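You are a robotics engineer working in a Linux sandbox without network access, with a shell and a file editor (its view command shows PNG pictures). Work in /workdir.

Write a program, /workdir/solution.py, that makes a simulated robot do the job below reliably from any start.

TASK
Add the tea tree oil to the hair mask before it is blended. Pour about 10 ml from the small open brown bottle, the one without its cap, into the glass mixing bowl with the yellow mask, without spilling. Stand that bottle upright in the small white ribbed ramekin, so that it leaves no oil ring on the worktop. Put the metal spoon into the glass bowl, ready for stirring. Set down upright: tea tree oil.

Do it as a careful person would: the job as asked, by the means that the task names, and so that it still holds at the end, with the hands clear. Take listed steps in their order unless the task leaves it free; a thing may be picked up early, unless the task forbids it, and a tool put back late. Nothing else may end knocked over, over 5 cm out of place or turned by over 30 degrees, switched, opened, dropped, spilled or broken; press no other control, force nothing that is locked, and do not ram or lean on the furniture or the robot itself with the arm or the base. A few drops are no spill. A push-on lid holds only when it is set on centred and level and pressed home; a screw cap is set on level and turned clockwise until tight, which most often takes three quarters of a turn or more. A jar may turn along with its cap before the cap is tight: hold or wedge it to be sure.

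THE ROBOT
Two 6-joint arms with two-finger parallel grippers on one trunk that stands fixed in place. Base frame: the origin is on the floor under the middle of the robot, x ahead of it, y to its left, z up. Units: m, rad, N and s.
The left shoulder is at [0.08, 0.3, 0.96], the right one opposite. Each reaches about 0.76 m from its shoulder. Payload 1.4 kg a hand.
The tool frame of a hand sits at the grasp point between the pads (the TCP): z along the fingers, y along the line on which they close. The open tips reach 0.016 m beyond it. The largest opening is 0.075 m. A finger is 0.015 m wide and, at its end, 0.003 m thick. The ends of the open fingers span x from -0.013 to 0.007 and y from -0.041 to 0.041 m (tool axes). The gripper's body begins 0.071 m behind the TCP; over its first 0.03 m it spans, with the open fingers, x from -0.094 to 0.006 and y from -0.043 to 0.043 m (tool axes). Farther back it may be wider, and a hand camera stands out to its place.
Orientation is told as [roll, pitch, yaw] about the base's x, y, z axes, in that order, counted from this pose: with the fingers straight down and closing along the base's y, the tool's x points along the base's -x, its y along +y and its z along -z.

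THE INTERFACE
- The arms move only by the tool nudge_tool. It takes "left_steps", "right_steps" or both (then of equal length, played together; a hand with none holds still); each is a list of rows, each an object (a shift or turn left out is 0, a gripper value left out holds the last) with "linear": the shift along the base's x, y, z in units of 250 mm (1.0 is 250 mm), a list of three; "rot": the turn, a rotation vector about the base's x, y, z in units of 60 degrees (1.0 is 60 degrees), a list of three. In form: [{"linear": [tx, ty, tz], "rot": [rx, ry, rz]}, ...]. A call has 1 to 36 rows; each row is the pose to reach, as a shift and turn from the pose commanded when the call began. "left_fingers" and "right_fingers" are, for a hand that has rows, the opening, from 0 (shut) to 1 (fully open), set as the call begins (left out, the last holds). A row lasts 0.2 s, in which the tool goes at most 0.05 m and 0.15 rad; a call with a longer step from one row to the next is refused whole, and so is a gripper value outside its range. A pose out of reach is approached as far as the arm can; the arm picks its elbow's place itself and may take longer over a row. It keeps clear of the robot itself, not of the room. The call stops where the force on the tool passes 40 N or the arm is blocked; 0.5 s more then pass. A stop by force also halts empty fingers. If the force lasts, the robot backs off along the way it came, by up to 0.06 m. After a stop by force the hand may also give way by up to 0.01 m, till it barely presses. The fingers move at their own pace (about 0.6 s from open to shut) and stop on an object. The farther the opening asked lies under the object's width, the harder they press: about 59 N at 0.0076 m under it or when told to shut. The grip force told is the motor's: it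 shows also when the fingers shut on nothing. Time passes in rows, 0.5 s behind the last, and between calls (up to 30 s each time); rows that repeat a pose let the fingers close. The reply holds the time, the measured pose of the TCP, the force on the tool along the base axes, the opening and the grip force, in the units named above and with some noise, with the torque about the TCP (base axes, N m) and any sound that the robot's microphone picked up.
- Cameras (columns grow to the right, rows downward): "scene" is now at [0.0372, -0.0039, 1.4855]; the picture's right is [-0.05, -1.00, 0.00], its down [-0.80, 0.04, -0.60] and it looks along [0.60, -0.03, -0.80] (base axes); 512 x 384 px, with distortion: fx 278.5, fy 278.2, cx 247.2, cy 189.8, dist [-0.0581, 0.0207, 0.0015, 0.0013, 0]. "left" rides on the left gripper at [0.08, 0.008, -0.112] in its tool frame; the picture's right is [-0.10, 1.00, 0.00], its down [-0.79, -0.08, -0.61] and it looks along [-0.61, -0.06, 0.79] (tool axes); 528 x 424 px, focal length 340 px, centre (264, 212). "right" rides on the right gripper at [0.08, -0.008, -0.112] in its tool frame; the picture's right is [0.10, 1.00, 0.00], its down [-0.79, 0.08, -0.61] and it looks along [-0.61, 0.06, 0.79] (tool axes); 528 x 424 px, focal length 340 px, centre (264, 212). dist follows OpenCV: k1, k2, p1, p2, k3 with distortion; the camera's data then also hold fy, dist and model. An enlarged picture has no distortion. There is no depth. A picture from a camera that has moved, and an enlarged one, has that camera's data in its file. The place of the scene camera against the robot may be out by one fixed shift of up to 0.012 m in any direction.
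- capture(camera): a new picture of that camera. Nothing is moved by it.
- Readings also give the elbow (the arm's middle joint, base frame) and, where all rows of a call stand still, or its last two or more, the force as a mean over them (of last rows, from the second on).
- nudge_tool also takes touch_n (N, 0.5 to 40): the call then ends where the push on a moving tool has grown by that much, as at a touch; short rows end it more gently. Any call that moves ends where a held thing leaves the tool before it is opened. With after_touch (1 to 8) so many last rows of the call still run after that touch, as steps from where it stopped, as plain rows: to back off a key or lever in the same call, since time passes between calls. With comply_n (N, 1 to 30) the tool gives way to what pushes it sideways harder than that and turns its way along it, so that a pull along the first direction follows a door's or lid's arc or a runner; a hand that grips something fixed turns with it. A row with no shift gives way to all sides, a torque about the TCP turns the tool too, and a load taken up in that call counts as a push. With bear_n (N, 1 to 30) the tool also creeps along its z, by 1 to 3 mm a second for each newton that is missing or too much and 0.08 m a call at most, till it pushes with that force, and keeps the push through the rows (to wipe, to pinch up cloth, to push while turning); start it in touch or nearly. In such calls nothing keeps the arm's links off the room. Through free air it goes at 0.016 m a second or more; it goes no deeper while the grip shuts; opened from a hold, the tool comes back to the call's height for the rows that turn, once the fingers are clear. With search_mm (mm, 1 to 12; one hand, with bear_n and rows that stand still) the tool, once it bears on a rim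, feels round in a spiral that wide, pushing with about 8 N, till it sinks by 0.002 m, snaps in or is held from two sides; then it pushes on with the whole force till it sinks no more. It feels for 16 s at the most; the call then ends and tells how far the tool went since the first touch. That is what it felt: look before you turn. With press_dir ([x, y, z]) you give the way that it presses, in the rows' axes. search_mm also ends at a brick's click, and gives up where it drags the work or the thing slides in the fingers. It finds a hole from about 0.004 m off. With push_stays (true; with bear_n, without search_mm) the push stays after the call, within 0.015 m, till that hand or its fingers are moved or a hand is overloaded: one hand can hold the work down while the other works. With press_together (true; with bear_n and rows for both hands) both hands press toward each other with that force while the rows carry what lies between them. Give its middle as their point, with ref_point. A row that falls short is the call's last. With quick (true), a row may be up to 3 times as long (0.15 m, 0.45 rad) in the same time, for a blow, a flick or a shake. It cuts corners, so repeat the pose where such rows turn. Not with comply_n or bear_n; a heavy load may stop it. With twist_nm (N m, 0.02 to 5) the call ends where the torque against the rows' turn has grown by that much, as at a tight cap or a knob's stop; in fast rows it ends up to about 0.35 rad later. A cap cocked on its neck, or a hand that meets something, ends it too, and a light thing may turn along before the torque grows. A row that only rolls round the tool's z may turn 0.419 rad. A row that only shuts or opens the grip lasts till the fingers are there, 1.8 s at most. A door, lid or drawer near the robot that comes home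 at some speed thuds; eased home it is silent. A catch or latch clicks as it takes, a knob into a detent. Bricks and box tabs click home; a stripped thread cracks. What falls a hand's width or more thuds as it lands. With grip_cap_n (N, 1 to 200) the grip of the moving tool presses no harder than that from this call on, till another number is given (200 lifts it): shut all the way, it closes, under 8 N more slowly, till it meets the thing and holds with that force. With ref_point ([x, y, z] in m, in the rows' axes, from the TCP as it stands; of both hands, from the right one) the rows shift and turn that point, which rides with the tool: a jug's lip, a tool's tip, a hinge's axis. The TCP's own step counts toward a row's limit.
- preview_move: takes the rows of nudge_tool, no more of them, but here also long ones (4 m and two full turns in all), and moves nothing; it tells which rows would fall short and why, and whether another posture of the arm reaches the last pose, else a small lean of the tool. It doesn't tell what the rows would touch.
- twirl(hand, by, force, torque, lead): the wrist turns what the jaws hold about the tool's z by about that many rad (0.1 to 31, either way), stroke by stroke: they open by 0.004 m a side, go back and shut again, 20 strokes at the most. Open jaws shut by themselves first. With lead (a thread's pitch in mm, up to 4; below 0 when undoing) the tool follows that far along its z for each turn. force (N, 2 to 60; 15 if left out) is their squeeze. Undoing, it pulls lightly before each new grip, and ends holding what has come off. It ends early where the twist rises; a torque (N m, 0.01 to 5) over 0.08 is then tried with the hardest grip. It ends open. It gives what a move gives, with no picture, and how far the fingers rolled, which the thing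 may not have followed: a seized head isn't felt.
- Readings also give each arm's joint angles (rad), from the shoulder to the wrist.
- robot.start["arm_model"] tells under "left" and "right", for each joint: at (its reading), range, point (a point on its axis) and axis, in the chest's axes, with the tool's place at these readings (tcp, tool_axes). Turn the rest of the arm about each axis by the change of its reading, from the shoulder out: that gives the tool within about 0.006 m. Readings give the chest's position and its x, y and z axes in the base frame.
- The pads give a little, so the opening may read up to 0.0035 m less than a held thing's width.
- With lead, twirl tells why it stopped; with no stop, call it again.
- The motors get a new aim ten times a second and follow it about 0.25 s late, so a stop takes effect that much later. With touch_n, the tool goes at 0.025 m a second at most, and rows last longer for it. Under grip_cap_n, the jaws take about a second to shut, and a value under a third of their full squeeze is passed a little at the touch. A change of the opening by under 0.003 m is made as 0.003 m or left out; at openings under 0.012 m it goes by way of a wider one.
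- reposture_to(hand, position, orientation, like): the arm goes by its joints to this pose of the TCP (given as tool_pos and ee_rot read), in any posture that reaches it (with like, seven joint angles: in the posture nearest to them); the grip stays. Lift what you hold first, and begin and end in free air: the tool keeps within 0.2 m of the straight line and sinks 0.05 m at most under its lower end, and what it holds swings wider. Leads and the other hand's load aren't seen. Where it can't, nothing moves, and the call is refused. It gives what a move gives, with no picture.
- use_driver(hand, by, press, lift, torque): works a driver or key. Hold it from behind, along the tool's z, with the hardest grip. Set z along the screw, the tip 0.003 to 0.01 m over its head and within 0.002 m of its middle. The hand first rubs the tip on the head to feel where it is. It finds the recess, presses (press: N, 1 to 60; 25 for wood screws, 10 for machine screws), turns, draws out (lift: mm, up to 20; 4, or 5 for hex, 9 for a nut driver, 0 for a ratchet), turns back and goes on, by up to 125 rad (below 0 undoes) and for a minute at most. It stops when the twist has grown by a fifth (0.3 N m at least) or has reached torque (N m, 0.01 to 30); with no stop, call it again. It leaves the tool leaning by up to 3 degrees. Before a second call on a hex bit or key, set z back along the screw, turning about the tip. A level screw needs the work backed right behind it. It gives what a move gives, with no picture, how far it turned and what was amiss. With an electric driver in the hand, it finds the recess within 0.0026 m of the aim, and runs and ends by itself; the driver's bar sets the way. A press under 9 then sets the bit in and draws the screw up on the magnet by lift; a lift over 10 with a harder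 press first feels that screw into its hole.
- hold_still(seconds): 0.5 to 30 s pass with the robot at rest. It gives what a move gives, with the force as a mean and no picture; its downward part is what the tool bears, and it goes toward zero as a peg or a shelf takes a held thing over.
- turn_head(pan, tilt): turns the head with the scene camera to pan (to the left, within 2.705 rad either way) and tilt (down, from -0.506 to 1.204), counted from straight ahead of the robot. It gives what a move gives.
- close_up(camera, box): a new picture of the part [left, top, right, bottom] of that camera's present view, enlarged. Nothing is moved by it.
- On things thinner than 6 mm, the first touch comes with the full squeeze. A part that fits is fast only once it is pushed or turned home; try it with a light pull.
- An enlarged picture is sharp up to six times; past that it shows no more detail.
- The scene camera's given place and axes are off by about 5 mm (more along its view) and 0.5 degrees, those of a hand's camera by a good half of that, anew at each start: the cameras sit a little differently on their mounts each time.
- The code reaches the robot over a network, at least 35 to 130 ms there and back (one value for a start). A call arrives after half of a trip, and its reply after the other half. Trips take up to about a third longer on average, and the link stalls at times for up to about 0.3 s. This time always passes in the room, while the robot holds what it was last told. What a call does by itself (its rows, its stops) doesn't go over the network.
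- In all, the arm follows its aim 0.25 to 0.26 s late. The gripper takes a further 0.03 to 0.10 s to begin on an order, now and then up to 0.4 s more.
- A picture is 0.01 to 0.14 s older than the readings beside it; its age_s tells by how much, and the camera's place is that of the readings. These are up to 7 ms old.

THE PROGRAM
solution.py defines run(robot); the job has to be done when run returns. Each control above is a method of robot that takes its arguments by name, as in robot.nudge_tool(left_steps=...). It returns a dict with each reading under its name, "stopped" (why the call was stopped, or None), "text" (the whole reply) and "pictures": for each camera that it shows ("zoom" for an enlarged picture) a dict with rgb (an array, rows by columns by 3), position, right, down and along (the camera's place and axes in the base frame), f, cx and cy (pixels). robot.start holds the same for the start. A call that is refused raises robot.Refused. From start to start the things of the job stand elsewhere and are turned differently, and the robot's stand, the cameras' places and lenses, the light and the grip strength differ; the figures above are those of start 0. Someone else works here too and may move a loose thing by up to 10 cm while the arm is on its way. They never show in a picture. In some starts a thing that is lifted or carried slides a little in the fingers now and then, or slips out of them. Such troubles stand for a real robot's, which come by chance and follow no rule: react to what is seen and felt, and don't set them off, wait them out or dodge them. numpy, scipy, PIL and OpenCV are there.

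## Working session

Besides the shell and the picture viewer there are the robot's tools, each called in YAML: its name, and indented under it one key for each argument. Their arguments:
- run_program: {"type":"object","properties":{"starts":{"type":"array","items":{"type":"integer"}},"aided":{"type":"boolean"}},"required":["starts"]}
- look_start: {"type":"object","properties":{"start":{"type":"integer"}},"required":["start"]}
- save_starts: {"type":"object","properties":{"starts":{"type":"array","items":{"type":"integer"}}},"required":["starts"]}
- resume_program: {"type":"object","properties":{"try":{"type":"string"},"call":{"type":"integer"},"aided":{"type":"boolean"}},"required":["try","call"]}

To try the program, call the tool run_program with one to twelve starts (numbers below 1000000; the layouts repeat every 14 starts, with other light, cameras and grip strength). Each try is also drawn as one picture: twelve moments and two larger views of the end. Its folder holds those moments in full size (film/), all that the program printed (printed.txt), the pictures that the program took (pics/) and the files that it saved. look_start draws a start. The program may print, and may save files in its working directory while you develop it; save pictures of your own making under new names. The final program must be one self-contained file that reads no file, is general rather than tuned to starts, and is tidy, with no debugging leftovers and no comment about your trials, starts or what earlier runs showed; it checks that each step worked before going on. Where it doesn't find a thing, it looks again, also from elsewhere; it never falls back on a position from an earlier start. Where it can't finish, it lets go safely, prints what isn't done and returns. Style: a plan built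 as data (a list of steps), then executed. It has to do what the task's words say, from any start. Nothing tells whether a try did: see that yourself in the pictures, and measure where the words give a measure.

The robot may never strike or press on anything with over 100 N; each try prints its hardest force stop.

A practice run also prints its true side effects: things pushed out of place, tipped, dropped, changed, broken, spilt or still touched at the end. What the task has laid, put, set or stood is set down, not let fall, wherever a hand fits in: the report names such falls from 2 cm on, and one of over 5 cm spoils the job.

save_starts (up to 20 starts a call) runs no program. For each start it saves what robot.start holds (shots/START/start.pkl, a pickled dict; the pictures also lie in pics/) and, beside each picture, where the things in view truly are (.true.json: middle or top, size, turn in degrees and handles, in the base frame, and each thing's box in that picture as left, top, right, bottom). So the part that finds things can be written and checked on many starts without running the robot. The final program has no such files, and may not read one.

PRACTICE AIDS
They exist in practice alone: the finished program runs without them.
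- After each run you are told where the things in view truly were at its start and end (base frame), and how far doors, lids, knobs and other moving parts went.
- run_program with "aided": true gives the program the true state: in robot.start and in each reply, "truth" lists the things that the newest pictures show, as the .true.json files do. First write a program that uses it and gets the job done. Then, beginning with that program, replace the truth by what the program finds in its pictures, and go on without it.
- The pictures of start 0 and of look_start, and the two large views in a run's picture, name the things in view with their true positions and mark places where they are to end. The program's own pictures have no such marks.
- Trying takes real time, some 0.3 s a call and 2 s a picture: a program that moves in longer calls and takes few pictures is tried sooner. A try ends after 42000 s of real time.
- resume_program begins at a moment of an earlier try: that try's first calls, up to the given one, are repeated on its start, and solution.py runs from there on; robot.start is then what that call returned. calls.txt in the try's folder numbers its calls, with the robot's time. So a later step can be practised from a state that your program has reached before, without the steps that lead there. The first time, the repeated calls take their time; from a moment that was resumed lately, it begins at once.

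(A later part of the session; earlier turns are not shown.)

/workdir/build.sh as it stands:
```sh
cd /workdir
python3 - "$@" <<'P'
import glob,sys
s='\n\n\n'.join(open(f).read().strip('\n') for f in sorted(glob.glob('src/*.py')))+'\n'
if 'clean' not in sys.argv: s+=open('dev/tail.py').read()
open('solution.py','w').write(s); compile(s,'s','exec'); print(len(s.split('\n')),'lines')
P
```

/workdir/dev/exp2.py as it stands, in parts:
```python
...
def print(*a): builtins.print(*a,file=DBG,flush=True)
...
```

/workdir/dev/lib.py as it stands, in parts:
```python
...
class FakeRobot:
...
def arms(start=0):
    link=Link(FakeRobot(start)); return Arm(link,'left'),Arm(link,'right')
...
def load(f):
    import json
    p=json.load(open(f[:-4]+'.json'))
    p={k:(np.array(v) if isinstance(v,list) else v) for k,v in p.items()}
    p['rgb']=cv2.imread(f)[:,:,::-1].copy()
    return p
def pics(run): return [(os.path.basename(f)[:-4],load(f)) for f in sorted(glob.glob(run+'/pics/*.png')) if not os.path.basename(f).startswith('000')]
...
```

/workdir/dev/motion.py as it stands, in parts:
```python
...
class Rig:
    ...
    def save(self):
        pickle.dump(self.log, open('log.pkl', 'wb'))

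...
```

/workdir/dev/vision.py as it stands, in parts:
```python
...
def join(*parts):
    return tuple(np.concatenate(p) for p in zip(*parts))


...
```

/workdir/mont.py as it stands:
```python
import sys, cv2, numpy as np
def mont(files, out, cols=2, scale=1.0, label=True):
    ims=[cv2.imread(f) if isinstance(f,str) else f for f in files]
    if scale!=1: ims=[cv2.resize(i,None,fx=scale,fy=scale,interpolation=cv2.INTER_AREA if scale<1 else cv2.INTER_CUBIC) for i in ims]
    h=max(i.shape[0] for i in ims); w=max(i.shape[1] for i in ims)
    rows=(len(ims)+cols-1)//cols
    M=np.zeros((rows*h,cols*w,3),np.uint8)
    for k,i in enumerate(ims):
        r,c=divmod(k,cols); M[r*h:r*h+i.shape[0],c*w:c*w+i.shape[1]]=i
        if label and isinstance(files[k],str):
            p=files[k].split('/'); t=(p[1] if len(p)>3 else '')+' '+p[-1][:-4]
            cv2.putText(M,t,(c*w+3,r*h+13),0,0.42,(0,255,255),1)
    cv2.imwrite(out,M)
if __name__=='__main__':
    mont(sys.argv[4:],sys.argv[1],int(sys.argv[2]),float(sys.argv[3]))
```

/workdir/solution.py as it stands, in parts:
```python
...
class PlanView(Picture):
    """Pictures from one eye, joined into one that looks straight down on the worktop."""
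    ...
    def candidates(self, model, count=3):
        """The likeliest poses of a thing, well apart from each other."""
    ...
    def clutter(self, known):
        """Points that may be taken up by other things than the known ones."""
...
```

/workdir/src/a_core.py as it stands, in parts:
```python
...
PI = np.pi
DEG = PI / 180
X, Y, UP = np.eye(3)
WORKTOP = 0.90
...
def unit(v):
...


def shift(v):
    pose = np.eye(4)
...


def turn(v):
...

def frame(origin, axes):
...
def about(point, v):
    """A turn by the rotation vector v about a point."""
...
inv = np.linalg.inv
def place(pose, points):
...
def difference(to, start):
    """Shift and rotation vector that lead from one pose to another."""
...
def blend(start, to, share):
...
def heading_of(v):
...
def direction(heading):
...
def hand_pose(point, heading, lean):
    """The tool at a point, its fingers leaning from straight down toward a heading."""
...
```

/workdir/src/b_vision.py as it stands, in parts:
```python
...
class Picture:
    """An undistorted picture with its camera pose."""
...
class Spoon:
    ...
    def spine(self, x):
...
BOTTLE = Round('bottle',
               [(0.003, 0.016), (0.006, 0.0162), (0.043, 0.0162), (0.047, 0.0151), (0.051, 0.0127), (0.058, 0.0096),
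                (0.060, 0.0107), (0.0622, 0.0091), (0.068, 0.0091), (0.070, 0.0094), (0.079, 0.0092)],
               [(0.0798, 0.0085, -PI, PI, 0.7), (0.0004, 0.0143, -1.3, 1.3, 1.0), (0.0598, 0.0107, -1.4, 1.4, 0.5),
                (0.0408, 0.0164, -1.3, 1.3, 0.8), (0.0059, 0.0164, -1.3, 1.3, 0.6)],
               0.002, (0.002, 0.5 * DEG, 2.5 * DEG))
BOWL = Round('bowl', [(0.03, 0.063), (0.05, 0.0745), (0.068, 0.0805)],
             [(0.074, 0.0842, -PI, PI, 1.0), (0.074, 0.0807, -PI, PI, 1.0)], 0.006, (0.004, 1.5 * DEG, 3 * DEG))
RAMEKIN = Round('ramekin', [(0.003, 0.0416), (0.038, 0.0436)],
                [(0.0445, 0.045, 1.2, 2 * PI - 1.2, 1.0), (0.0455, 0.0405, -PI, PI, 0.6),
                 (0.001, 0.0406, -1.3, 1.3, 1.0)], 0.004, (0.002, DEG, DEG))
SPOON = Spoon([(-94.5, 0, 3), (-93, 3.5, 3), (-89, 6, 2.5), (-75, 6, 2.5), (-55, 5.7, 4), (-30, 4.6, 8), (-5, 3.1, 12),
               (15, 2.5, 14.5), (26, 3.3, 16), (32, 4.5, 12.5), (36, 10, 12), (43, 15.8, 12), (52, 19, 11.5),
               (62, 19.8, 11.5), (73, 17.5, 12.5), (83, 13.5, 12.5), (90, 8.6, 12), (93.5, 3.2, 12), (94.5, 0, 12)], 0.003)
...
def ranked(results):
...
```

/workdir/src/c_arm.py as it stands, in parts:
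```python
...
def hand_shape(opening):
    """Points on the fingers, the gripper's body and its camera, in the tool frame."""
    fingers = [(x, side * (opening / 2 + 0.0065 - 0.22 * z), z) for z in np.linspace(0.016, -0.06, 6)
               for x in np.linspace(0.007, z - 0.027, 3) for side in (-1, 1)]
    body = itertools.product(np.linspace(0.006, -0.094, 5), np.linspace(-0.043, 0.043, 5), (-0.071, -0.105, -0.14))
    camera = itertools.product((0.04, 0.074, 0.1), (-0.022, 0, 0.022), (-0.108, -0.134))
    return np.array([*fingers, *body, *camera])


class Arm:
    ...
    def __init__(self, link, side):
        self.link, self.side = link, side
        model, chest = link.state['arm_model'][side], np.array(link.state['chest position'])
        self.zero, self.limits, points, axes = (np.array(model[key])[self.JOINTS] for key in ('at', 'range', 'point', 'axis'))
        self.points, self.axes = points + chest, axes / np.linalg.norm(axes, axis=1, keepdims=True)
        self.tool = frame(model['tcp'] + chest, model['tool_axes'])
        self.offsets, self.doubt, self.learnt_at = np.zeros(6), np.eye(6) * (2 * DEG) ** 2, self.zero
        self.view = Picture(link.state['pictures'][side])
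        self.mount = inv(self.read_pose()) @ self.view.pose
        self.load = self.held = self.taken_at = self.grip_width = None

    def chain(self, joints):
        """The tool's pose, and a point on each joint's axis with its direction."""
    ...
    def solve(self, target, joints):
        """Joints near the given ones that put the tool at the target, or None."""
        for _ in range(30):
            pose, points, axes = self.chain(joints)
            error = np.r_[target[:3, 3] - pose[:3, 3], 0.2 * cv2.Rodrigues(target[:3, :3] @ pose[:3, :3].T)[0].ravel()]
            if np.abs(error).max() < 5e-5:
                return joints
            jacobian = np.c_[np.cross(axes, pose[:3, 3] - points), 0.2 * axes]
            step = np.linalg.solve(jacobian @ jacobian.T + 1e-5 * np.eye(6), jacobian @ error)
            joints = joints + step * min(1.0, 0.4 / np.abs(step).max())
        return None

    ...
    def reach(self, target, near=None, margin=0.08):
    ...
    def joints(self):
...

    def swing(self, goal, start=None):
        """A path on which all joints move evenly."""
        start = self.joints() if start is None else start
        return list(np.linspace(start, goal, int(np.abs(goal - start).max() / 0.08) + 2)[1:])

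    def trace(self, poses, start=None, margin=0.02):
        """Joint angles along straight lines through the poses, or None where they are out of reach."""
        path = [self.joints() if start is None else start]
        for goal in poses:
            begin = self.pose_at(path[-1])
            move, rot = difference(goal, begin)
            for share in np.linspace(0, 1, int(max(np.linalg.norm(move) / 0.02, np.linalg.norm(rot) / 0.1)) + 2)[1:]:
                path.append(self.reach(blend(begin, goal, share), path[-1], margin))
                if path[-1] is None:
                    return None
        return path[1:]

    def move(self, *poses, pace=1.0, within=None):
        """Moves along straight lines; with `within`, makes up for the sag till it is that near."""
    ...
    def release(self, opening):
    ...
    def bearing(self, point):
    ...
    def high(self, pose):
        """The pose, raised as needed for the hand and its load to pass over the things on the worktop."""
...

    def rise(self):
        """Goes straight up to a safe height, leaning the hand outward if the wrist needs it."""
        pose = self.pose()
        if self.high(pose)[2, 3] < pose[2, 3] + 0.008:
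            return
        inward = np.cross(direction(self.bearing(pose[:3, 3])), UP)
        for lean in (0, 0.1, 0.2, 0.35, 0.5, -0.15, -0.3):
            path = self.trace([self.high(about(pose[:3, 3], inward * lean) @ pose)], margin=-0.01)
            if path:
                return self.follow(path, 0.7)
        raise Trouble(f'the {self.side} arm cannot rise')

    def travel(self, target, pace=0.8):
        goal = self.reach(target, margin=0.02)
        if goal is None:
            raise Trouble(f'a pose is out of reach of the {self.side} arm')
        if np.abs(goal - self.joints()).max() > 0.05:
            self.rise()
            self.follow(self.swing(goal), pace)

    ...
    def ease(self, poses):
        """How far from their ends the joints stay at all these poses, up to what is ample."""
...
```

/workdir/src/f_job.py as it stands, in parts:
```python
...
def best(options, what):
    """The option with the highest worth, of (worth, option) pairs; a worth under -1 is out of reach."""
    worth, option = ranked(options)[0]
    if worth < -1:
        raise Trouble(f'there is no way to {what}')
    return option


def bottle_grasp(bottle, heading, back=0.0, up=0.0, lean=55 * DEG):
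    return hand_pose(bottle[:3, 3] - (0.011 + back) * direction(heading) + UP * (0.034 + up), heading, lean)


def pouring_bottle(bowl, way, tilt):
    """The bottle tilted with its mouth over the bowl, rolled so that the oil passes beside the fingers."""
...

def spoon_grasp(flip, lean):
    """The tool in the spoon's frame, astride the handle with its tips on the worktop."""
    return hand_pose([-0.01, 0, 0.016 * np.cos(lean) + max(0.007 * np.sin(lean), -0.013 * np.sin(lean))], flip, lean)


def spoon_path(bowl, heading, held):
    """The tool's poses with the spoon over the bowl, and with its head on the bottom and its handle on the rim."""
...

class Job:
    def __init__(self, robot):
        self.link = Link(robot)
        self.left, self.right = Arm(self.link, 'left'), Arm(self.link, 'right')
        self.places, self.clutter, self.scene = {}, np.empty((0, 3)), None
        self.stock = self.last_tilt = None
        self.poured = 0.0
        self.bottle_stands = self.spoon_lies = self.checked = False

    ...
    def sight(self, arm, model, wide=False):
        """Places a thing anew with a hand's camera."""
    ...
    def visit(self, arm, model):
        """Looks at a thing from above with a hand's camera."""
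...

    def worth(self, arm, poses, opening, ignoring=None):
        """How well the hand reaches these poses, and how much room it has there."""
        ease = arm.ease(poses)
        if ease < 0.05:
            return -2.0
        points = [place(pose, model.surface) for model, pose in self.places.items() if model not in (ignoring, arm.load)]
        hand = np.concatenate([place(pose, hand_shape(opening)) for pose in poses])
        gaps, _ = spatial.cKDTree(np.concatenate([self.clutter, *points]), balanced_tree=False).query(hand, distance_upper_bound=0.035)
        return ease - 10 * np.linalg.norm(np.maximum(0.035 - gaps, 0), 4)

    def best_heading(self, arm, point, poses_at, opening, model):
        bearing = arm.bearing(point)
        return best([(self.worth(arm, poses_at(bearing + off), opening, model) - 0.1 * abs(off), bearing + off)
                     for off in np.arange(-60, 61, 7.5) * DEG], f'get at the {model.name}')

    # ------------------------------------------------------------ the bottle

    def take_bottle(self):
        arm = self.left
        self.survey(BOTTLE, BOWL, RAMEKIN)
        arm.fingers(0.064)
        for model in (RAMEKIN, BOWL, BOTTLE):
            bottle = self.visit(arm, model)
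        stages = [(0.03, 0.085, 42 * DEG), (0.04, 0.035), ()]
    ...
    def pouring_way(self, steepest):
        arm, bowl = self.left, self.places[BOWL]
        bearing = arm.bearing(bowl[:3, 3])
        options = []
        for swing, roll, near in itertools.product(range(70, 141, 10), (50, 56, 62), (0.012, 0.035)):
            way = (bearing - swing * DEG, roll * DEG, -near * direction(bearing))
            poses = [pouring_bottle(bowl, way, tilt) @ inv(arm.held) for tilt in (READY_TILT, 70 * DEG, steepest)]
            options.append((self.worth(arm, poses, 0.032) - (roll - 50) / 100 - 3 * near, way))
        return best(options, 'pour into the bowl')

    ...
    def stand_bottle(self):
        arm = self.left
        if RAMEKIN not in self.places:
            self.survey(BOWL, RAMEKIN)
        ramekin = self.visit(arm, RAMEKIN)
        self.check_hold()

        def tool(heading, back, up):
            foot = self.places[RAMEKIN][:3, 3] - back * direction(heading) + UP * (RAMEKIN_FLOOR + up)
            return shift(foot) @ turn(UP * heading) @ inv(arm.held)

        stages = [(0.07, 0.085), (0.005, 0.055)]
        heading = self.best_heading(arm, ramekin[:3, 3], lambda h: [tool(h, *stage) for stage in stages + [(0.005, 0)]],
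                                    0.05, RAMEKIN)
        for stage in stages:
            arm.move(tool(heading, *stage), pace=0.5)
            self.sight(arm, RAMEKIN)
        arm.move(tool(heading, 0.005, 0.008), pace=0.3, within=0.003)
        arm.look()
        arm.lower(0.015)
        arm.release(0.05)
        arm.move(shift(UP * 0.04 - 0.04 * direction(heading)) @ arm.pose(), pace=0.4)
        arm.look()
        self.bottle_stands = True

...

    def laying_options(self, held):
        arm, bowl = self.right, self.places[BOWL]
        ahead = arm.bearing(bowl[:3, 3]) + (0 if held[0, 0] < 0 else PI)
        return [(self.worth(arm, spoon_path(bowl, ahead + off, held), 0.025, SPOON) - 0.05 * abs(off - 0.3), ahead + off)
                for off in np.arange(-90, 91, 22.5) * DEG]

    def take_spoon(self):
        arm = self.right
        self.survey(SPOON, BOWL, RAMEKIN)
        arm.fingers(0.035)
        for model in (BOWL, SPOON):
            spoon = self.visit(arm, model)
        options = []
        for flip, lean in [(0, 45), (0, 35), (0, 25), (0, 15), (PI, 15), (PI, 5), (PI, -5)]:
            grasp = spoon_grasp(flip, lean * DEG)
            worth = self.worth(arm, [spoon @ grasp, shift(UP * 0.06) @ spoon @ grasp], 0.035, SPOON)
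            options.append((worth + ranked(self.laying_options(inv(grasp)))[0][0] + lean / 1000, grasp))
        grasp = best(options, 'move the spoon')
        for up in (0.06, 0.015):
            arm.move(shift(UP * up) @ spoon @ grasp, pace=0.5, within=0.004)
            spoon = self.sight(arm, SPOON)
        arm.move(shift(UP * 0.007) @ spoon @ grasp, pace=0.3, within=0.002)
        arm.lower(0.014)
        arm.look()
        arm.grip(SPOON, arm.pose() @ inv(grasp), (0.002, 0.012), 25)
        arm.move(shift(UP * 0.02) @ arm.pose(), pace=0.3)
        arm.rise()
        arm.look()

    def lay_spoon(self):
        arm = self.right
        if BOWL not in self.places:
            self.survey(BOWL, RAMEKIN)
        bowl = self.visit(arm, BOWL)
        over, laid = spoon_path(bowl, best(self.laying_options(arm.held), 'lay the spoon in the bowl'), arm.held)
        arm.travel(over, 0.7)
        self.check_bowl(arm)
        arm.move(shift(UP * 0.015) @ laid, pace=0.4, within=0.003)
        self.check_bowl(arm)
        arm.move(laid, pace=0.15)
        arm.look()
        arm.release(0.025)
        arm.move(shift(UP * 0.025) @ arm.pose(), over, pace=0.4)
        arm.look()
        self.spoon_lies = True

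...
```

```bash
cd /workdir; cat > dev/v5.py <<'E'
from lib import *
import json
N={BOTTLE:'tea tree oil bottle',BOWL:'glass mixing bowl',RAMEKIN:'ramekin',SPOON:'spoon'}
def truth(s):
    f=glob.glob('shots/%d/**/*scene*.true.json'%s,recursive=True)[0]
    t=json.load(open(f)); t=t if isinstance(t,list) else t['things']
    return {x['name']:x for x in t}
def job(s):
    j=Job(FakeRobot(s))
    T=pickle.load(open('runs/006_start%d/truth.pkl'%s,'rb')) if s<12 else truth(s)
    j.places={m:shift(np.r_[T[n]['centre'][:2],0.9])@turn(UP*(T[n]['yaw']*DEG if m is SPOON else 0)) for m,n in N.items() if n in T}
    if s<12:
        P=[Picture(p) for n,p in pics('runs/006_start%d'%s)]; plan=PlanView(P[1:4])
        K={m:min(plan.candidates(m),key=lambda p:np.linalg.norm(p[:3,3]-j.places[m][:3,3])) for m in N}
        j.clutter=plan.clutter(K)
    return j
if __name__=='__main__':
  for s in range(14):
    j=job(s); L,R=j.left,j.right; t0=time.time()
    b=j.places[BOTTLE]; stages = [(0.03, 0.085, 42 * DEG), (0.04, 0.035), ()]
    f=lambda h:[bottle_grasp(b,h,*st) for st in stages]
    h=j.best_heading(L,b[:3,3],f,0.064,BOTTLE)
    o='%2d grasp %3.0f %.2f/%.2f'%(s,(h-L.bearing(b[:3,3]))/DEG,j.worth(L,f(h),0.064,BOTTLE),L.ease(f(h)))
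    L.held=inv(bottle_grasp(b,h))@b@turn(UP*h); L.load=BOTTLE
    w=j.pouring_way(87*DEG); P=[pouring_bottle(j.places[BOWL],w,t*DEG)@inv(L.held) for t in (58,70,87)]
    o+=' | pour %3.0f %2.0f %2.0f %.2f/%.2f'%((L.bearing(j.places[BOWL][:3,3])-w[0])/DEG,w[1]/DEG,np.linalg.norm(w[2])*1000,j.worth(L,P,0.032),L.ease(P))
    r=j.places[RAMEKIN][:3,3]
    f=lambda h:[shift(r-bk*direction(h)+UP*(0.011+up))@turn(UP*h)@inv(L.held) for bk,up in ((0.07,0.085),(0.005,0.055),(0.005,0))]
    h=j.best_heading(L,r,f,0.05,RAMEKIN)
    o+=' | ram %3.0f %.2f/%.2f'%((h-L.bearing(r))/DEG,j.worth(L,f(h),0.05,RAMEKIN),L.ease(f(h)))
    if SPOON in j.places:
      sp=j.places[SPOON]; j.places[BOTTLE]=shift(r+UP*0.011); o+=' | spoon %4.0f\n'%(heading_of(sp[:3,0])/DEG)
      for flip, lean in [(0, 45), (0, 35), (0, 25), (0, 15), (PI, 15), (PI, 5), (PI, -5)]:
        g=spoon_grasp(flip,lean*DEG); P=[sp@g,shift(UP*0.06)@sp@g]
        w=j.worth(R,P,0.035,SPOON)
        if w>-1:
            w2,hh=ranked(j.laying_options(inv(g)))[0]
            o+='   (%d,%d) %.2f/%.2f lay %.0f %.2f/%.2f'%(flip>0,lean,w,R.ease(P),hh/DEG,w2,R.ease(spoon_path(j.places[BOWL],hh,inv(g))))
    print(o,'%.1fs'%(time.time()-t0))
E
python3 dev/v5.py
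```

```text
 0 grasp   0 0.30/0.30 | pour 110 50 12 0.26/0.30 | ram   0 0.30/0.30 | spoon  162
   (1,15) 0.15/0.15 lay 223 -0.20/0.30 0.8s
 1 grasp   0 0.30/0.30 | pour 110 50 12 0.27/0.30 | ram   0 0.30/0.30 | spoon  175
   (1,15) 0.30/0.30 lay 230 -2.00/-1.00   (1,5) 0.07/0.07 lay 230 -2.00/-1.00 0.6sTraceback (most recent call last):
  File "/workdir/dev/v5.py", line 22, in <module>
    h=j.best_heading(L,b[:3,3],f,0.064,BOTTLE)
  File "src", line 804, in best_heading
  File "src", line 694, in best
lib.Trouble: there is no way to get at the bottle
```

```bash
cd /workdir; cat > dev/v6.py <<'E'
from lib import *
L,R=arms(0)
print('r:   ',' '.join('%9.2f'%r for r in np.arange(0.25,0.75,0.05)))
for z in (0.917,0.94,0.97,1.0,1.03,1.06,1.1):
    o='%.3f'%z
    for r in np.arange(0.25,0.75,0.05):
        ok=[l for l in range(-40,91,2) if R.reach(hand_pose([0.06+r,-0.3,z],0,l*DEG),margin=0.05) is not None]
        o+=' %4d..%3d'%(ok[0],ok[-1]) if ok else '         -'
    print(o)
E
python3 dev/v6.py
```

```text
r:         0.25      0.30      0.35      0.40      0.45      0.50      0.55      0.60      0.65      0.70
0.917  -24.. 66  -18.. 72  -12.. 84   -4.. 86    4.. 88   12.. 90   24.. 90   34.. 90   46.. 90   58.. 90
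0.940  -20.. 70  -14.. 76   -8.. 86   -2.. 90    6.. 90   14.. 90   26.. 90   36.. 90   48.. 90   60.. 90
0.970  -12.. 78   -8.. 82   -2.. 90    4.. 90   10.. 90   18.. 90   30.. 90   40.. 90   50.. 90   62.. 90
1.000   -4.. 86   -2.. 88    2.. 90    8.. 90   14.. 90   22.. 90   32.. 90   42.. 90   54.. 90   66.. 90
1.030    4.. 90    4.. 90    8.. 90   12.. 90   18.. 90   26.. 90   36.. 90   46.. 90   56.. 90   68.. 90
1.060   10.. 90   12.. 90   14.. 90   18.. 90   24.. 90   32.. 90   40.. 90   50.. 90   60.. 90   72.. 90
1.100   20.. 90   20.. 90   22.. 90   26.. 90   30.. 90   38.. 90   46.. 90   56.. 90   66.. 90   78.. 90
```

```bash
cd /workdir; python3 - <<'E'
s=open('src/c_arm.py').read()
a=s.index("    def rise(self):"); b=s.index("    def travel(self")
s=s[:a]+'''    def leaned(self, pose, high=False):
        """The pose, leaning outward as far as the wrist needs; with `high`, also at a safe height."""
        axis = np.cross(direction(self.bearing(pose[:3, 3])), UP)
        for lean in np.r_[0:0.7:0.07, -0.07:-0.4:-0.07, 0]:
            other = about(pose[:3, 3], axis * lean) @ pose
            other = self.high(other) if high else other
            if self.reach(other) is not None:
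                break
        return other

    def rise(self):
        pose = self.pose()
        if self.high(pose)[2, 3] > pose[2, 3] + 0.008:
            self.move(self.leaned(pose, high=True), pace=0.7)

'''+s[b:]
s=s.replace("def trace(self, poses, start=None, margin=0.02):","def trace(self, poses):").replace("path = [self.joints() if start is None else start]\n        for goal in poses:","path = [self.joints()]\n        for goal in poses:").replace("path[-1], margin))","path[-1], margin=-0.02))")
s=s.replace('''def swing(self, goal, start=None):''','def swing(self, goal):').replace("start = self.joints() if start is None else start","start = self.joints()")
s=s.replace('''        for _ in range(30):
            pose, points, axes = self.chain(joints)''','''        for _ in range(16):
            pose, points, axes = self.chain(joints)''')
open('src/c_arm.py','w').write(s)
s=open('src/f_job.py').read()
a=s.index("def spoon_grasp("); b=s.index("class Job:")
s=s[:a]+'''def spoon_grasp(along, flip, lean):
    """The tool in the spoon's frame, astride the handle with its tips on the worktop."""
    return hand_pose([along, 0, 0.016 * np.cos(lean) + max(0.007 * np.sin(lean), -0.013 * np.sin(lean))], flip, lean)


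def lying_spoon(bowl, heading, pitch, roll):
    """The spoon with its head in the mask and its handle just over the rim."""
    ahead, height = (np.interp(pitch / DEG, [25, 35], values) for values in ([0.040, 0.025], [0.019, 0.010]))
    tip = bowl[:3, 3] + ahead * direction(heading) + UP * height
    return shift(tip) @ turn(UP * heading) @ turn(Y * pitch) @ turn(X * roll) @ shift(-SPOON.spine(0.0945))


'''+s[b:]
a=s.index("    def worth("); b=s.index("    # ------------------------------------------------------------ the bottle")
s=s[:a]+'''    def judge(self, arm, opening, handled):
        """Gives a function that rates poses by how well the hand reaches them and how much room it has."""
        things = [place(pose, model.surface) for model, pose in self.places.items() if model is not handled]
        obstacles, shape = spatial.cKDTree(np.concatenate([self.clutter, *things])), hand_shape(opening)

        def worth(poses):
            ease = arm.ease(poses)
            if ease < 0.06:
                return -np.inf
            hand = np.array([place(pose, shape) for pose in poses])
            over_worktop = np.where(shape[:, 2] < -0.05, hand[..., 2] - WORKTOP + 0.012, np.inf)
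            gaps = np.minimum(obstacles.query(hand, distance_upper_bound=0.05)[0], over_worktop)
            return ease - np.linalg.norm(np.exp(-gaps.ravel() / 0.008))
        return worth

    def best_heading(self, arm, point, poses_at, opening):
        bearing, worth = arm.bearing(point), self.judge(arm, opening, BOTTLE)
        return best([(worth(poses_at(bearing + off)) - 0.1 * abs(off), bearing + off)
                     for off in np.arange(-60, 61, 7.5) * DEG], 'bring the hand there')

'''+s[b:]
s=s.replace('''        stages = [(0.03, 0.085, 42 * DEG), (0.04, 0.035), ()]
        heading = self.best_heading(arm, bottle[:3, 3], lambda h: [bottle_grasp(bottle, h, *stage) for stage in stages],
                                    0.064, BOTTLE)
        for stage in stages:
            arm.move(bottle_grasp(bottle, heading, *stage), pace=0.5, within=None if stage else 0.003)
''','''        stages = [(0.04, 0.085, 42 * DEG), (0.04, 0.035), ()]
        heading = self.best_heading(arm, bottle[:3, 3], lambda h: [bottle_grasp(bottle, h, *s) for s in stages[1:]], 0.064)
        for stage in stages:
            arm.move(arm.leaned(bottle_grasp(bottle, heading, *stage)), pace=0.5, within=None if stage else 0.003)
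''')
s=s.replace('''        options = []
        for swing,''','''        worth, options = self.judge(arm, 0.032, BOTTLE), []
        for swing,''').replace("self.worth(arm, poses, 0.032)","worth(poses)")
s=s.replace('''[(0.005, 0)]],
                                    0.05, RAMEKIN)''','''[(0.005, 0)]], 0.05)''').replace("[tool(h, *stage) for stage in stages +","[tool(h, *s) for s in stages +")
s=s.replace("if worth < -1:","if worth == -np.inf:").replace("; a worth under -1 is out of reach","")
a=s.index("    def laying_options("); b=s.index("    def take_spoon(")
s=s[:a]+'''    def laying_options(self, held):
        """Rated poses of the tool with the spoon lying in the bowl."""
        arm, bowl = self.right, self.places[BOWL]
        worth, options = self.judge(arm, 0.025, SPOON), []
        ahead = arm.bearing(bowl[:3, 3]) + (0 if held[0, 0] < 0 else PI)
        for off, pitch, lean in itertools.product(np.arange(-80, 81, 20), (25, 34), (0, 15, 30)):
            heading = ahead + off * DEG
            outward = np.sign(np.sin(arm.bearing(bowl[:3, 3]) - heading))
            laid = lying_spoon(bowl, heading, pitch * DEG, outward * lean * DEG) @ inv(held)
            options.append((worth([laid, shift(UP * 0.025) @ laid]) + pitch / 150 - lean / 250 - abs(off) / 2000, laid))
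        return options

    def spoon_options(self):
        """Rated grasps of the spoon, from which it can also be laid in the bowl."""
        spoon, worth = self.places[SPOON], self.judge(self.right, 0.035, SPOON)
        options = []
        for flip, alongs, leans in ((0, [-0.01], range(45, 0, -10)), (PI, [-0.01, 0.01], range(-4, 45, 6))):
            for along in alongs:
                grasps = [spoon_grasp(along, flip, lean * DEG) for lean in leans]
                rated = [(worth([spoon @ grasp, shift(UP * 0.02) @ spoon @ grasp]), grasp) for grasp in grasps]
                options += [(value + ranked(self.laying_options(inv(grasp)))[0][0] - along, grasp)
                            for value, grasp in [pair for pair in rated if pair[0] > -np.inf][:3]]
        return options

'''+s[b:]
a=s.index("        options = []\n        for flip, lean in"); b=s.index("        arm.move(shift(UP * 0.007)")
s=s[:a]+'''        grasp = best(self.spoon_options(), 'move the spoon')
        for up in (0.06, 0.02):
            arm.move(arm.leaned(shift(UP * up) @ spoon @ grasp), pace=0.5, within=0.004)
            spoon = self.sight(arm, SPOON)
'''+s[b:]
s=s.replace('''        bowl = self.visit(arm, BOWL)
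        over, laid = spoon_path(bowl, best(self.laying_options(arm.held), 'lay the spoon in the bowl'), arm.held)
''','''        self.visit(arm, BOWL)
        laid = best(self.laying_options(arm.held), 'lay the spoon in the bowl')
        over = arm.leaned(laid, high=True)
''')
s=s.replace('''    worth, option = ranked(options)[0]
''','''    worth, option = ranked([*options, (-np.inf, None)])[0]
''')
open('src/f_job.py','w').write(s)
E
cat > dev/v5.py <<'E'
from lib import *
import json
N={BOTTLE:'tea tree oil bottle',BOWL:'glass mixing bowl',RAMEKIN:'ramekin',SPOON:'spoon'}
def truth(s):
    o={}
    for f in glob.glob('shots/%d/**/*.true.json'%s,recursive=True):
        t=json.load(open(f)); t=t if isinstance(t,list) else t['things']
        o.update({x['name']:x for x in t})
    return o
def job(s):
    j=Job(FakeRobot(s))
    T=pickle.load(open('runs/006_start%d/truth.pkl'%s,'rb')) if s<12 else truth(s)
    j.places={m:shift(np.r_[T[n]['centre'][:2],0.9])@turn(UP*(T[n]['yaw']*DEG if m is SPOON else 0)) for m,n in N.items() if n in T}
    if s<12:
      f='tmp/clut%d.npy'%s
      if not os.path.exists(f):
        P=[Picture(p) for n,p in pics('runs/006_start%d'%s)]; plan=PlanView(P[1:4])
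        K={m:min(plan.candidates(m),key=lambda p:np.linalg.norm(p[:3,3]-j.places[m][:3,3])) for m in N}
        np.save(f,plan.clutter(K))
      j.clutter=np.load(f)
    return j
def gaps(j,arm,P,op,h):
    t=spatial.cKDTree(np.concatenate([j.clutter]+[place(p,m.surface) for m,p in j.places.items() if m is not h]))
    g=np.array([t.query(place(p,hand_shape(op)))[0] for p in P]).min(0)*1000
    return '[f%.0f b%.0f c%.0f e%.2f]'%(g[:36].min(),g[36:111].min(),g[111:].min(),arm.ease(P))
def bottle(j):
    L=j.left
    b=j.places[BOTTLE]; stages = [(0.04, 0.035), ()]
    f=lambda h:[bottle_grasp(b,h,*st) for st in stages]
    h=j.best_heading(L,b[:3,3],f,0.064)
    o='grasp %3.0f %s'%((h-L.bearing(b[:3,3]))/DEG,gaps(j,L,f(h),0.064,BOTTLE))
    L.held=inv(bottle_grasp(b,h))@b@turn(UP*h); L.load=BOTTLE
    w=j.pouring_way(87*DEG); P=[pouring_bottle(j.places[BOWL],w,t*DEG)@inv(L.held) for t in (58,70,87)]
    o+=' | pour %3.0f %2.0f %2.0f %s'%((L.bearing(j.places[BOWL][:3,3])-w[0])/DEG,w[1]/DEG,np.linalg.norm(w[2])*1000,gaps(j,L,P,0.032,BOTTLE))
    r=j.places[RAMEKIN][:3,3]
    f=lambda h:[shift(r-bk*direction(h)+UP*(0.011+up))@turn(UP*h)@inv(L.held) for bk,up in ((0.07,0.085),(0.005,0.055),(0.005,0))]
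    h=j.best_heading(L,r,f,0.05)
    return o+' | ram %3.0f %s'%((h-L.bearing(r))/DEG,gaps(j,L,f(h),0.05,BOTTLE))
def spoon(j):
    R=j.right; sp=j.places[SPOON]; j.places.pop(BOTTLE,None)
    g=best(j.spoon_options(),'spoon')
    o='yaw %4.0f s %3.0f lean %3.0f %s'%(heading_of(sp[:3,0])/DEG,g[0,3]*1000,np.arctan2(g[0,2],-g[2,2])/DEG,gaps(j,R,[sp@g,shift(UP*0.02)@sp@g],0.035,SPOON))
    R.load,R.held=SPOON,inv(g)
    laid=best(j.laying_options(inv(g)),'lay'); p=laid@inv(g); over=R.leaned(laid,True)
    o+=' lay h %4.0f p %2.0f r %3.0f %s'%(heading_of(p[:3,0])/DEG,-np.arcsin(p[2,0])/DEG,np.arctan2(p[2,1],p[2,2])/DEG,gaps(j,R,[blend(laid,over,x) for x in (0,.25,.5,1)],0.025,SPOON))
    return o+' over rot %.0f'%(np.linalg.norm(difference(over,laid)[1])/DEG)
if __name__=='__main__':
  for s in range(14):
    j=job(s)
    for f in (bottle,spoon):
        t0=time.time()
        try: o=f(j)
        except (Trouble,KeyError) as e: o=repr(e)
        print(s,o,'%.1fs'%(time.time()-t0))
E
python3 dev/v5.py
```

```text
0 grasp   0 [f40 b46 c40 e0.30] | pour 110 50 12 [f32 b33 c95 e0.30] | ram   0 [f4 b49 c88 e0.30] 0.4s
0 yaw  162 s  10 lean -14 [f111 b105 c149 e0.30] lay h -159 p 25 r   0 [f19 b51 c24 e0.30] over rot 0 1.2s
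1 grasp   0 [f43 b63 c42 e0.30] | pour 110 50 12 [f32 b33 c95 e0.30] | ram   0 [f4 b49 c88 e0.30] 0.4s
1 yaw  175 s  10 lean -14 [f151 b148 c209 e0.30] lay h -152 p 25 r   0 [f19 b51 c24 e0.30] over rot 12 1.6s
2 grasp   0 [f38 b47 c57 e0.30] | pour 110 50 12 [f32 b33 c95 e0.30] | ram   0 [f4 b49 c88 e0.30] 0.3s
2 yaw  138 s  10 lean -44 [f107 b83 c80 e0.30] lay h -155 p 25 r  -0 [f20 b17 c6 e0.30] over rot 0 0.8s
3 grasp -23 [f51 b71 c36 e0.30] | pour 110 50 12 [f32 b33 c95 e0.30] | ram   0 [f4 b49 c88 e0.30] 0.3s
3 yaw -177 s  10 lean -14 [f88 b84 c129 e0.30] lay h -157 p 25 r   0 [f19 b51 c24 e0.30] over rot 0 0.9s
4 grasp -15 [f59 b75 c24 e0.30] | pour 110 50 12 [f32 b33 c95 e0.30] | ram   0 [f4 b49 c88 e0.30] 0.3s
4 yaw  -19 s -10 lean  45 [f91 b86 c115 e0.30] lay h   16 p 25 r   0 [f13 b58 c92 e0.12] over rot 0 0.5s
5 grasp  22 [f29 b48 c85 e0.30] | pour 110 50 12 [f32 b33 c95 e0.30] | ram   0 [f4 b49 c88 e0.30] 0.3s
5 yaw    5 s -10 lean  35 [f119 b118 c158 e0.30] lay h   26 p 25 r   0 [f14 b63 c97 e0.10] over rot 4 0.5s
6 grasp   0 [f26 b36 c30 e0.30] | pour 110 50 12 [f32 b33 c95 e0.30] | ram   0 [f4 b49 c88 e0.30] 0.3s
6 yaw  -13 s -10 lean  45 [f113 b108 c136 e0.30] lay h   30 p 25 r   0 [f13 b58 c92 e0.17] over rot 0 0.5s
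7 grasp -60 [f31 b50 c92 e0.30] | pour 110 50 12 [f32 b33 c95 e0.30] | ram   0 [f4 b49 c88 e0.30] 0.3s
7 yaw  -43 s -10 lean  45 [f159 b157 c165 e0.30] lay h   27 p 25 r   0 [f13 b58 c92 e0.15] over rot 0 0.5s
8 grasp   8 [f32 b35 c29 e0.30] | pour 110 50 12 [f32 b33 c95 e0.30] | ram   0 [f4 b49 c88 e0.30] 0.3s
8 yaw  -30 s -10 lean  45 [f60 b66 c81 e0.30] lay h   27 p 25 r   0 [f13 b58 c92 e0.17] over rot 0 0.5s
9 grasp  -7 [f27 b54 c86 e0.30] | pour 110 56 12 [f31 b29 c87 e0.30] | ram   0 [f4 b49 c88 e0.30] 0.3s
9 yaw  116 s  10 lean -14 [f80 b77 c27 e0.08] lay h -161 p 25 r   0 [f19 b51 c24 e0.30] over rot 4 0.8s
10 grasp -45 [f29 b47 c21 e0.30] | pour 110 50 12 [f32 b33 c95 e0.30] | ram   0 [f4 b49 c88 e0.30] 0.3s
10 yaw   34 s -10 lean  45 [f99 b108 c194 e0.30] lay h   32 p 25 r   0 [f13 b58 c92 e0.19] over rot 4 0.7s
11 grasp   0 [f33 b38 c56 e0.30] | pour 110 50 12 [f32 b33 c95 e0.30] | ram   0 [f4 b49 c88 e0.30] 0.5s
11 yaw   33 s -10 lean  45 [f91 b104 c203 e0.30] lay h   26 p 25 r   0 [f13 b58 c92 e0.23] over rot 0 0.6s
12 grasp   0 [f79 b81 c63 e0.30] | pour 110 50 12 [f32 b33 c95 e0.30] | ram   0 [f4 b49 c88 e0.30] 0.3s
12 yaw   35 s -10 lean  35 [f72 b81 c167 e0.30] lay h   17 p 25 r   0 [f14 b63 c97 e0.17] over rot 4 0.5s
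13 grasp   0 [f31 b39 c56 e0.30] | pour 110 50 12 [f32 b33 c95 e0.30] | ram   0 [f4 b49 c88 e0.30] 0.2s
13 yaw  152 s  10 lean -20 [f106 b100 c121 e0.30] lay h -155 p 25 r  -0 [f20 b46 c14 e0.30] over rot 8 1.0s
```

```bash
cd /workdir; python3 - <<'E'
s=open('src/f_job.py').read()
s=s.replace("UP * (0.034 + up)","UP * (0.038 + up)")
s=s.replace("stages = [(0.07, 0.085), (0.005, 0.055)]","stages = [(0.06, 0.085), (0, 0.055)]").replace("stages + [(0.005, 0)]], 0.05)","stages + [(0, 0)]], 0.042)").replace("tool(heading, 0.005, 0.008)","tool(heading, 0, 0.008)").replace("arm.release(0.05)","arm.release(0.042)")
s=s.replace("[:3, 3] - back * direction(heading) + UP * (RAMEKIN","[:3, 3] + (0.006 - back) * direction(heading) + UP * (RAMEKIN")
open('src/f_job.py','w').write(s)
E
sed -i 's/((0.07,0.085),(0.005,0.055),(0.005,0))/((0.06,0.085),(-0.006,0.055),(-0.006,0))/; s/f,0.05)/f,0.042)/; s/f(h),0.05,BOTTLE/f(h),0.042,BOTTLE/' dev/v5.py
cat > dev/v7.py <<'E'
from v5 import *
j=job(2); print(bottle(j)); R=j.right; sp=j.places[SPOON]
for s in (-0.04,-0.01,0.01):
 for lean in range(20,50,4):
  g=spoon_grasp(s,PI,lean*DEG)
  e=R.ease([sp@g,shift(UP*0.02)@sp@g])
  if e<0: continue
  w,laid=ranked(j.laying_options(inv(g)))[0]; p=laid@inv(g)
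  print(s,lean,'%.2f %.2f'%(e,w),'lay h %4.0f p %2.0f r %3.0f %s'%(heading_of(p[:3,0])/DEG,-np.arcsin(p[2,0])/DEG,np.arctan2(p[2,1],p[2,2])/DEG,gaps(j,R,[shift(UP*x)@laid for x in (0,.015,.03,.05)],0.025,SPOON)))
E
python3 dev/v7.py
```

```text
grasp   0 [f38 b51 c60 e0.30] | pour 110 50 12 [f34 b34 c96 e0.30] | ram   0 [f7 b46 c79 e0.30]
-0.04 44 0.30 -1.12 lay h -155 p 34 r -15 [f5 b27 c2 e0.30]
-0.04 48 0.30 -1.19 lay h -175 p 34 r -15 [f6 b17 c2 e0.30]
-0.01 40 0.30 -1.10 lay h -175 p 25 r  -0 [f8 b37 c3 e0.30]
-0.01 44 0.30 -1.23 lay h -155 p 25 r  -0 [f8 b30 c3 e0.30]
-0.01 48 0.30 -1.32 lay h -155 p 25 r -15 [f6 b9 c2 e0.30]
0.01 36 0.30 -0.63 lay h -155 p 34 r   0 [f17 b20 c4 e0.30]
0.01 40 0.30 -0.56 lay h -155 p 25 r  -0 [f21 b24 c4 e0.30]
0.01 44 0.30 -0.54 lay h -155 p 25 r  -0 [f20 b17 c1 e0.30]
0.01 48 0.30 -1.26 lay h -175 p 25 r  -0 [f20 b9 c2 e0.30]
```

```bash
cd /workdir; ls runs/010_start9/film runs/009_start9/film; python3 - <<'E'
import cv2,glob,sys
sys.path.insert(0,'.')
from mont import mont
fs=sorted(glob.glob('runs/009_start8/film/*.png'))+sorted(glob.glob('runs/009_start8/film/*.jpg'))
print(cv2.imread(fs[0]).shape,len(fs))
mont(fs[6:12],'tmp/a.png',3)
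E
```

```text
runs/009_start9/film:
00_0s.png
01_7s.png
02_15s.png
03_23s.png
04_28s.png
05_39s.png
06_45s.png
07_57s.png
08_63s.png
09_68s.png
10_89s.png
11_91s.png

runs/010_start9/film:
00_0s.png
01_14s.png
02_22s.png
03_34s.png
04_48s.png
05_67s.png
06_95s.png
07_106s.png
08_128s.png
09_145s.png
10_166s.png
11_181s.png
(400, 640, 3) 12
```

View /workdir/tmp/a.png

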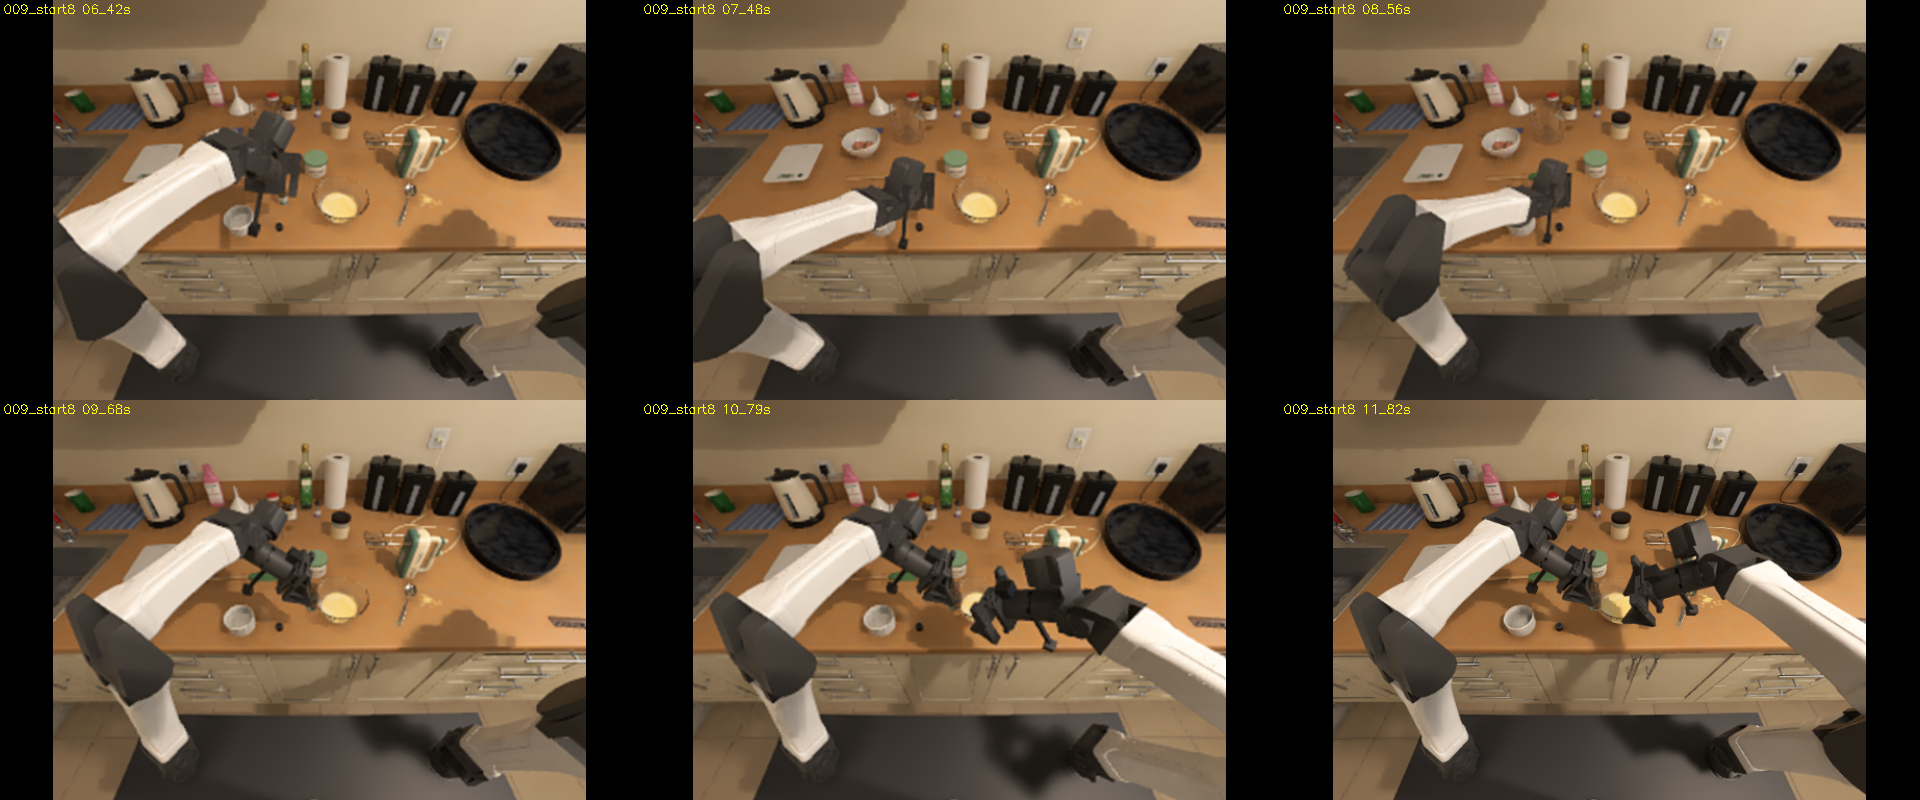

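```bash
cd /workdir; python3 - <<'E'
s=open('src/c_arm.py').read()
s=s.replace('''    camera = itertools.product((0.04, 0.074, 0.1), (-0.022, 0, 0.022), (-0.108, -0.134))
    return np.array([*fingers, *body, *camera])''','''    stalk = [(x, 0, -0.114) for x in (0.02, 0.04, 0.06)]
    camera = itertools.product((0.073, 0.101), (-0.02, 0.02), (-0.108, -0.134))
    return np.array([*fingers, *body, *stalk, *camera])''')
s=s.replace('''        self.tool = frame(''','''        upper, lower = np.diff(self.points[1:4], axis=0)
        self.limits[2, 0] = self.zero[2] - np.arccos(unit(upper) @ unit(lower)) + 0.2  # short of a straight elbow
        self.tool = frame(''')
open('src/c_arm.py','w').write(s)
s=open('src/f_job.py').read()
s=s.replace("[25, 35], values) for values in ([0.040, 0.025], [0.019, 0.010]))","[20, 25, 35], values) for values in ([0.052, 0.040, 0.025], [0.028, 0.019, 0.010]))")
open('src/f_job.py','w').write(s)
E
sed -i 's/(-0.04,-0.01,0.01)/(0.01,0.02)/' dev/v7.py; python3 dev/v7.py; sed -i 's/(25, 34), (0, 15, 30)/(20, 25, 34), (0, 15, 30)/' src/f_job.py;  python3 dev/v7.py; python3 dev/v6.py
```

```text
grasp   0 [f38 b51 c64 e0.30] | pour 110 56 12 [f31 b30 c98 e0.30] | ram   0 [f7 b46 c84 e0.30]
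0.01 36 0.21 -0.16 lay h -155 p 25 r   0 [f21 b31 c6 e0.30]
0.01 40 0.30 -0.28 lay h  165 p 25 r   0 [f21 b24 c4 e0.23]
0.01 44 0.30 -0.30 lay h -155 p 25 r  -0 [f20 b17 c4 e0.30]
0.01 48 0.30 -0.89 lay h -175 p 25 r  -0 [f20 b9 c3 e0.30]
0.02 32 0.06 0.20 lay h -155 p 25 r   0 [f26 b28 c13 e0.30]
0.02 36 0.30 0.10 lay h -155 p 25 r   0 [f27 b24 c10 e0.30]
0.02 40 0.30 0.04 lay h -155 p 25 r  -0 [f26 b20 c11 e0.30]
0.02 44 0.30 -0.38 lay h  165 p 25 r  -0 [f25 b13 c5 e0.30]
0.02 48 0.30 -1.31 lay h -155 p 25 r   0 [f25 b5 c8 e0.30]
grasp   0 [f38 b51 c64 e0.30] | pour 110 56 12 [f31 b30 c98 e0.30] | ram   0 [f7 b46 c84 e0.30]
0.01 36 0.21 0.26 lay h -155 p 20 r  -0 [f29 b33 c18 e0.30]
0.01 40 0.30 0.18 lay h -155 p 20 r   0 [f29 b29 c13 e0.30]
0.01 44 0.30 0.08 lay h -155 p 20 r   0 [f29 b25 c10 e0.30]
0.01 48 0.30 0.01 lay h -155 p 20 r  -0 [f28 b20 c11 e0.30]
0.02 32 0.06 0.36 lay h -155 p 20 r   0 [f35 b31 c27 e0.22]
0.02 36 0.30 0.33 lay h -155 p 20 r  -0 [f34 b26 c22 e0.30]
0.02 40 0.30 0.27 lay h -155 p 20 r   0 [f31 b22 c19 e0.30]
0.02 44 0.30 0.18 lay h -155 p 20 r   0 [f29 b18 c19 e0.30]
0.02 48 0.30 -0.01 lay h -155 p 20 r  -0 [f28 b14 c14 e0.30]
r:         0.25      0.30      0.35      0.40      0.45      0.50      0.55      0.60      0.65      0.70
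0.917  -24.. 66  -18.. 72  -12.. 84   -4.. 86    4.. 88   14.. 90   24.. 90   36.. 90   46.. 90   60.. 90
0.940  -20.. 70  -14.. 76   -8.. 86   -2.. 90    6.. 90   16.. 90   26.. 90   38.. 90   48.. 90   62.. 90
0.970  -12.. 78   -8.. 82   -2.. 90    4.. 90   10.. 90   20.. 90   30.. 90   40.. 90   52.. 90   64.. 90
1.000   -4.. 86   -2.. 88    2.. 90    8.. 90   14.. 90   24.. 90   34.. 90   44.. 90   54.. 90   66.. 90
1.030    4.. 90    4.. 90    8.. 90   12.. 90   18.. 90   28.. 90   38.. 90   48.. 90   58.. 90   70.. 90
1.060   10.. 90   12.. 90   14.. 90   18.. 90   24.. 90   32.. 90   42.. 90   52.. 90   62.. 90   74.. 90
1.100   20.. 90   20.. 90   22.. 90   26.. 90   30.. 90   38.. 90   48.. 90   56.. 90   66.. 90   78.. 90
```

```bash
cd /workdir; sed -i 's/(PI, \[-0.01, 0.01\]/(PI, [0.0, 0.016]/; s|pitch / 150|pitch / 70|; s|gaps.ravel() / 0.008|gaps.ravel() / 0.007|' src/f_job.py; python3 dev/v5.py | grep yaw; sh build.sh
```

```text
0 yaw  162 s  16 lean -14 [f116 b111 c154 e0.30] lay h -159 p 25 r   0 [f22 b48 c25 e0.30] over rot 0 1.3s
1 yaw  175 s  16 lean  -8 [f150 b146 c220 e0.30] lay h -152 p 34 r   0 [f18 b48 c18 e0.11] over rot 8 1.7s
2 yaw  138 s  16 lean -38 [f107 b88 c81 e0.30] lay h -155 p 20 r  -0 [f33 b27 c18 e0.30] over rot 0 1.0s
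3 yaw -177 s  16 lean  -8 [f87 b84 c144 e0.30] lay h -157 p 34 r   0 [f18 b48 c18 e0.30] over rot 0 1.3s
4 yaw  -19 s -10 lean  45 [f91 b86 c125 e0.30] lay h   16 p 20 r   0 [f20 b56 c92 e0.30] over rot 0 0.7s
5 yaw    5 s -10 lean  35 [f119 b118 c170 e0.30] lay h   26 p 20 r   0 [f23 b62 c99 e0.12] over rot 0 0.8s
6 yaw  -13 s -10 lean  35 [f114 b107 c142 e0.30] lay h   30 p 20 r   0 [f22 b62 c99 e0.19] over rot 4 0.7s
7 yaw  -43 s -10 lean  35 [f146 b143 c167 e0.30] lay h   27 p 20 r   0 [f23 b62 c99 e0.17] over rot 4 0.8s
8 yaw  -30 s -10 lean  35 [f58 b74 c83 e0.30] lay h   27 p 20 r   0 [f22 b62 c99 e0.19] over rot 4 0.8s
9 yaw  116 s  16 lean -14 [f75 b72 c26 e0.10] lay h -161 p 25 r   0 [f22 b48 c25 e0.27] over rot 4 1.2s
10 yaw   34 s -10 lean  45 [f99 b108 c200 e0.30] lay h   32 p 20 r   0 [f20 b56 c92 e0.21] over rot 0 0.8s
11 yaw   33 s -10 lean  35 [f81 b89 c194 e0.30] lay h   26 p 20 r   0 [f22 b62 c99 e0.11] over rot 0 0.8s
12 yaw   35 s -10 lean  35 [f72 b81 c172 e0.30] lay h   17 p 20 r   0 [f22 b62 c99 e0.19] over rot 0 0.7s
13 yaw  152 s  16 lean -26 [f104 b98 c125 e0.30] lay h -155 p 20 r   0 [f32 b40 c28 e0.29] over rot 4 1.4s
1132 lines
```

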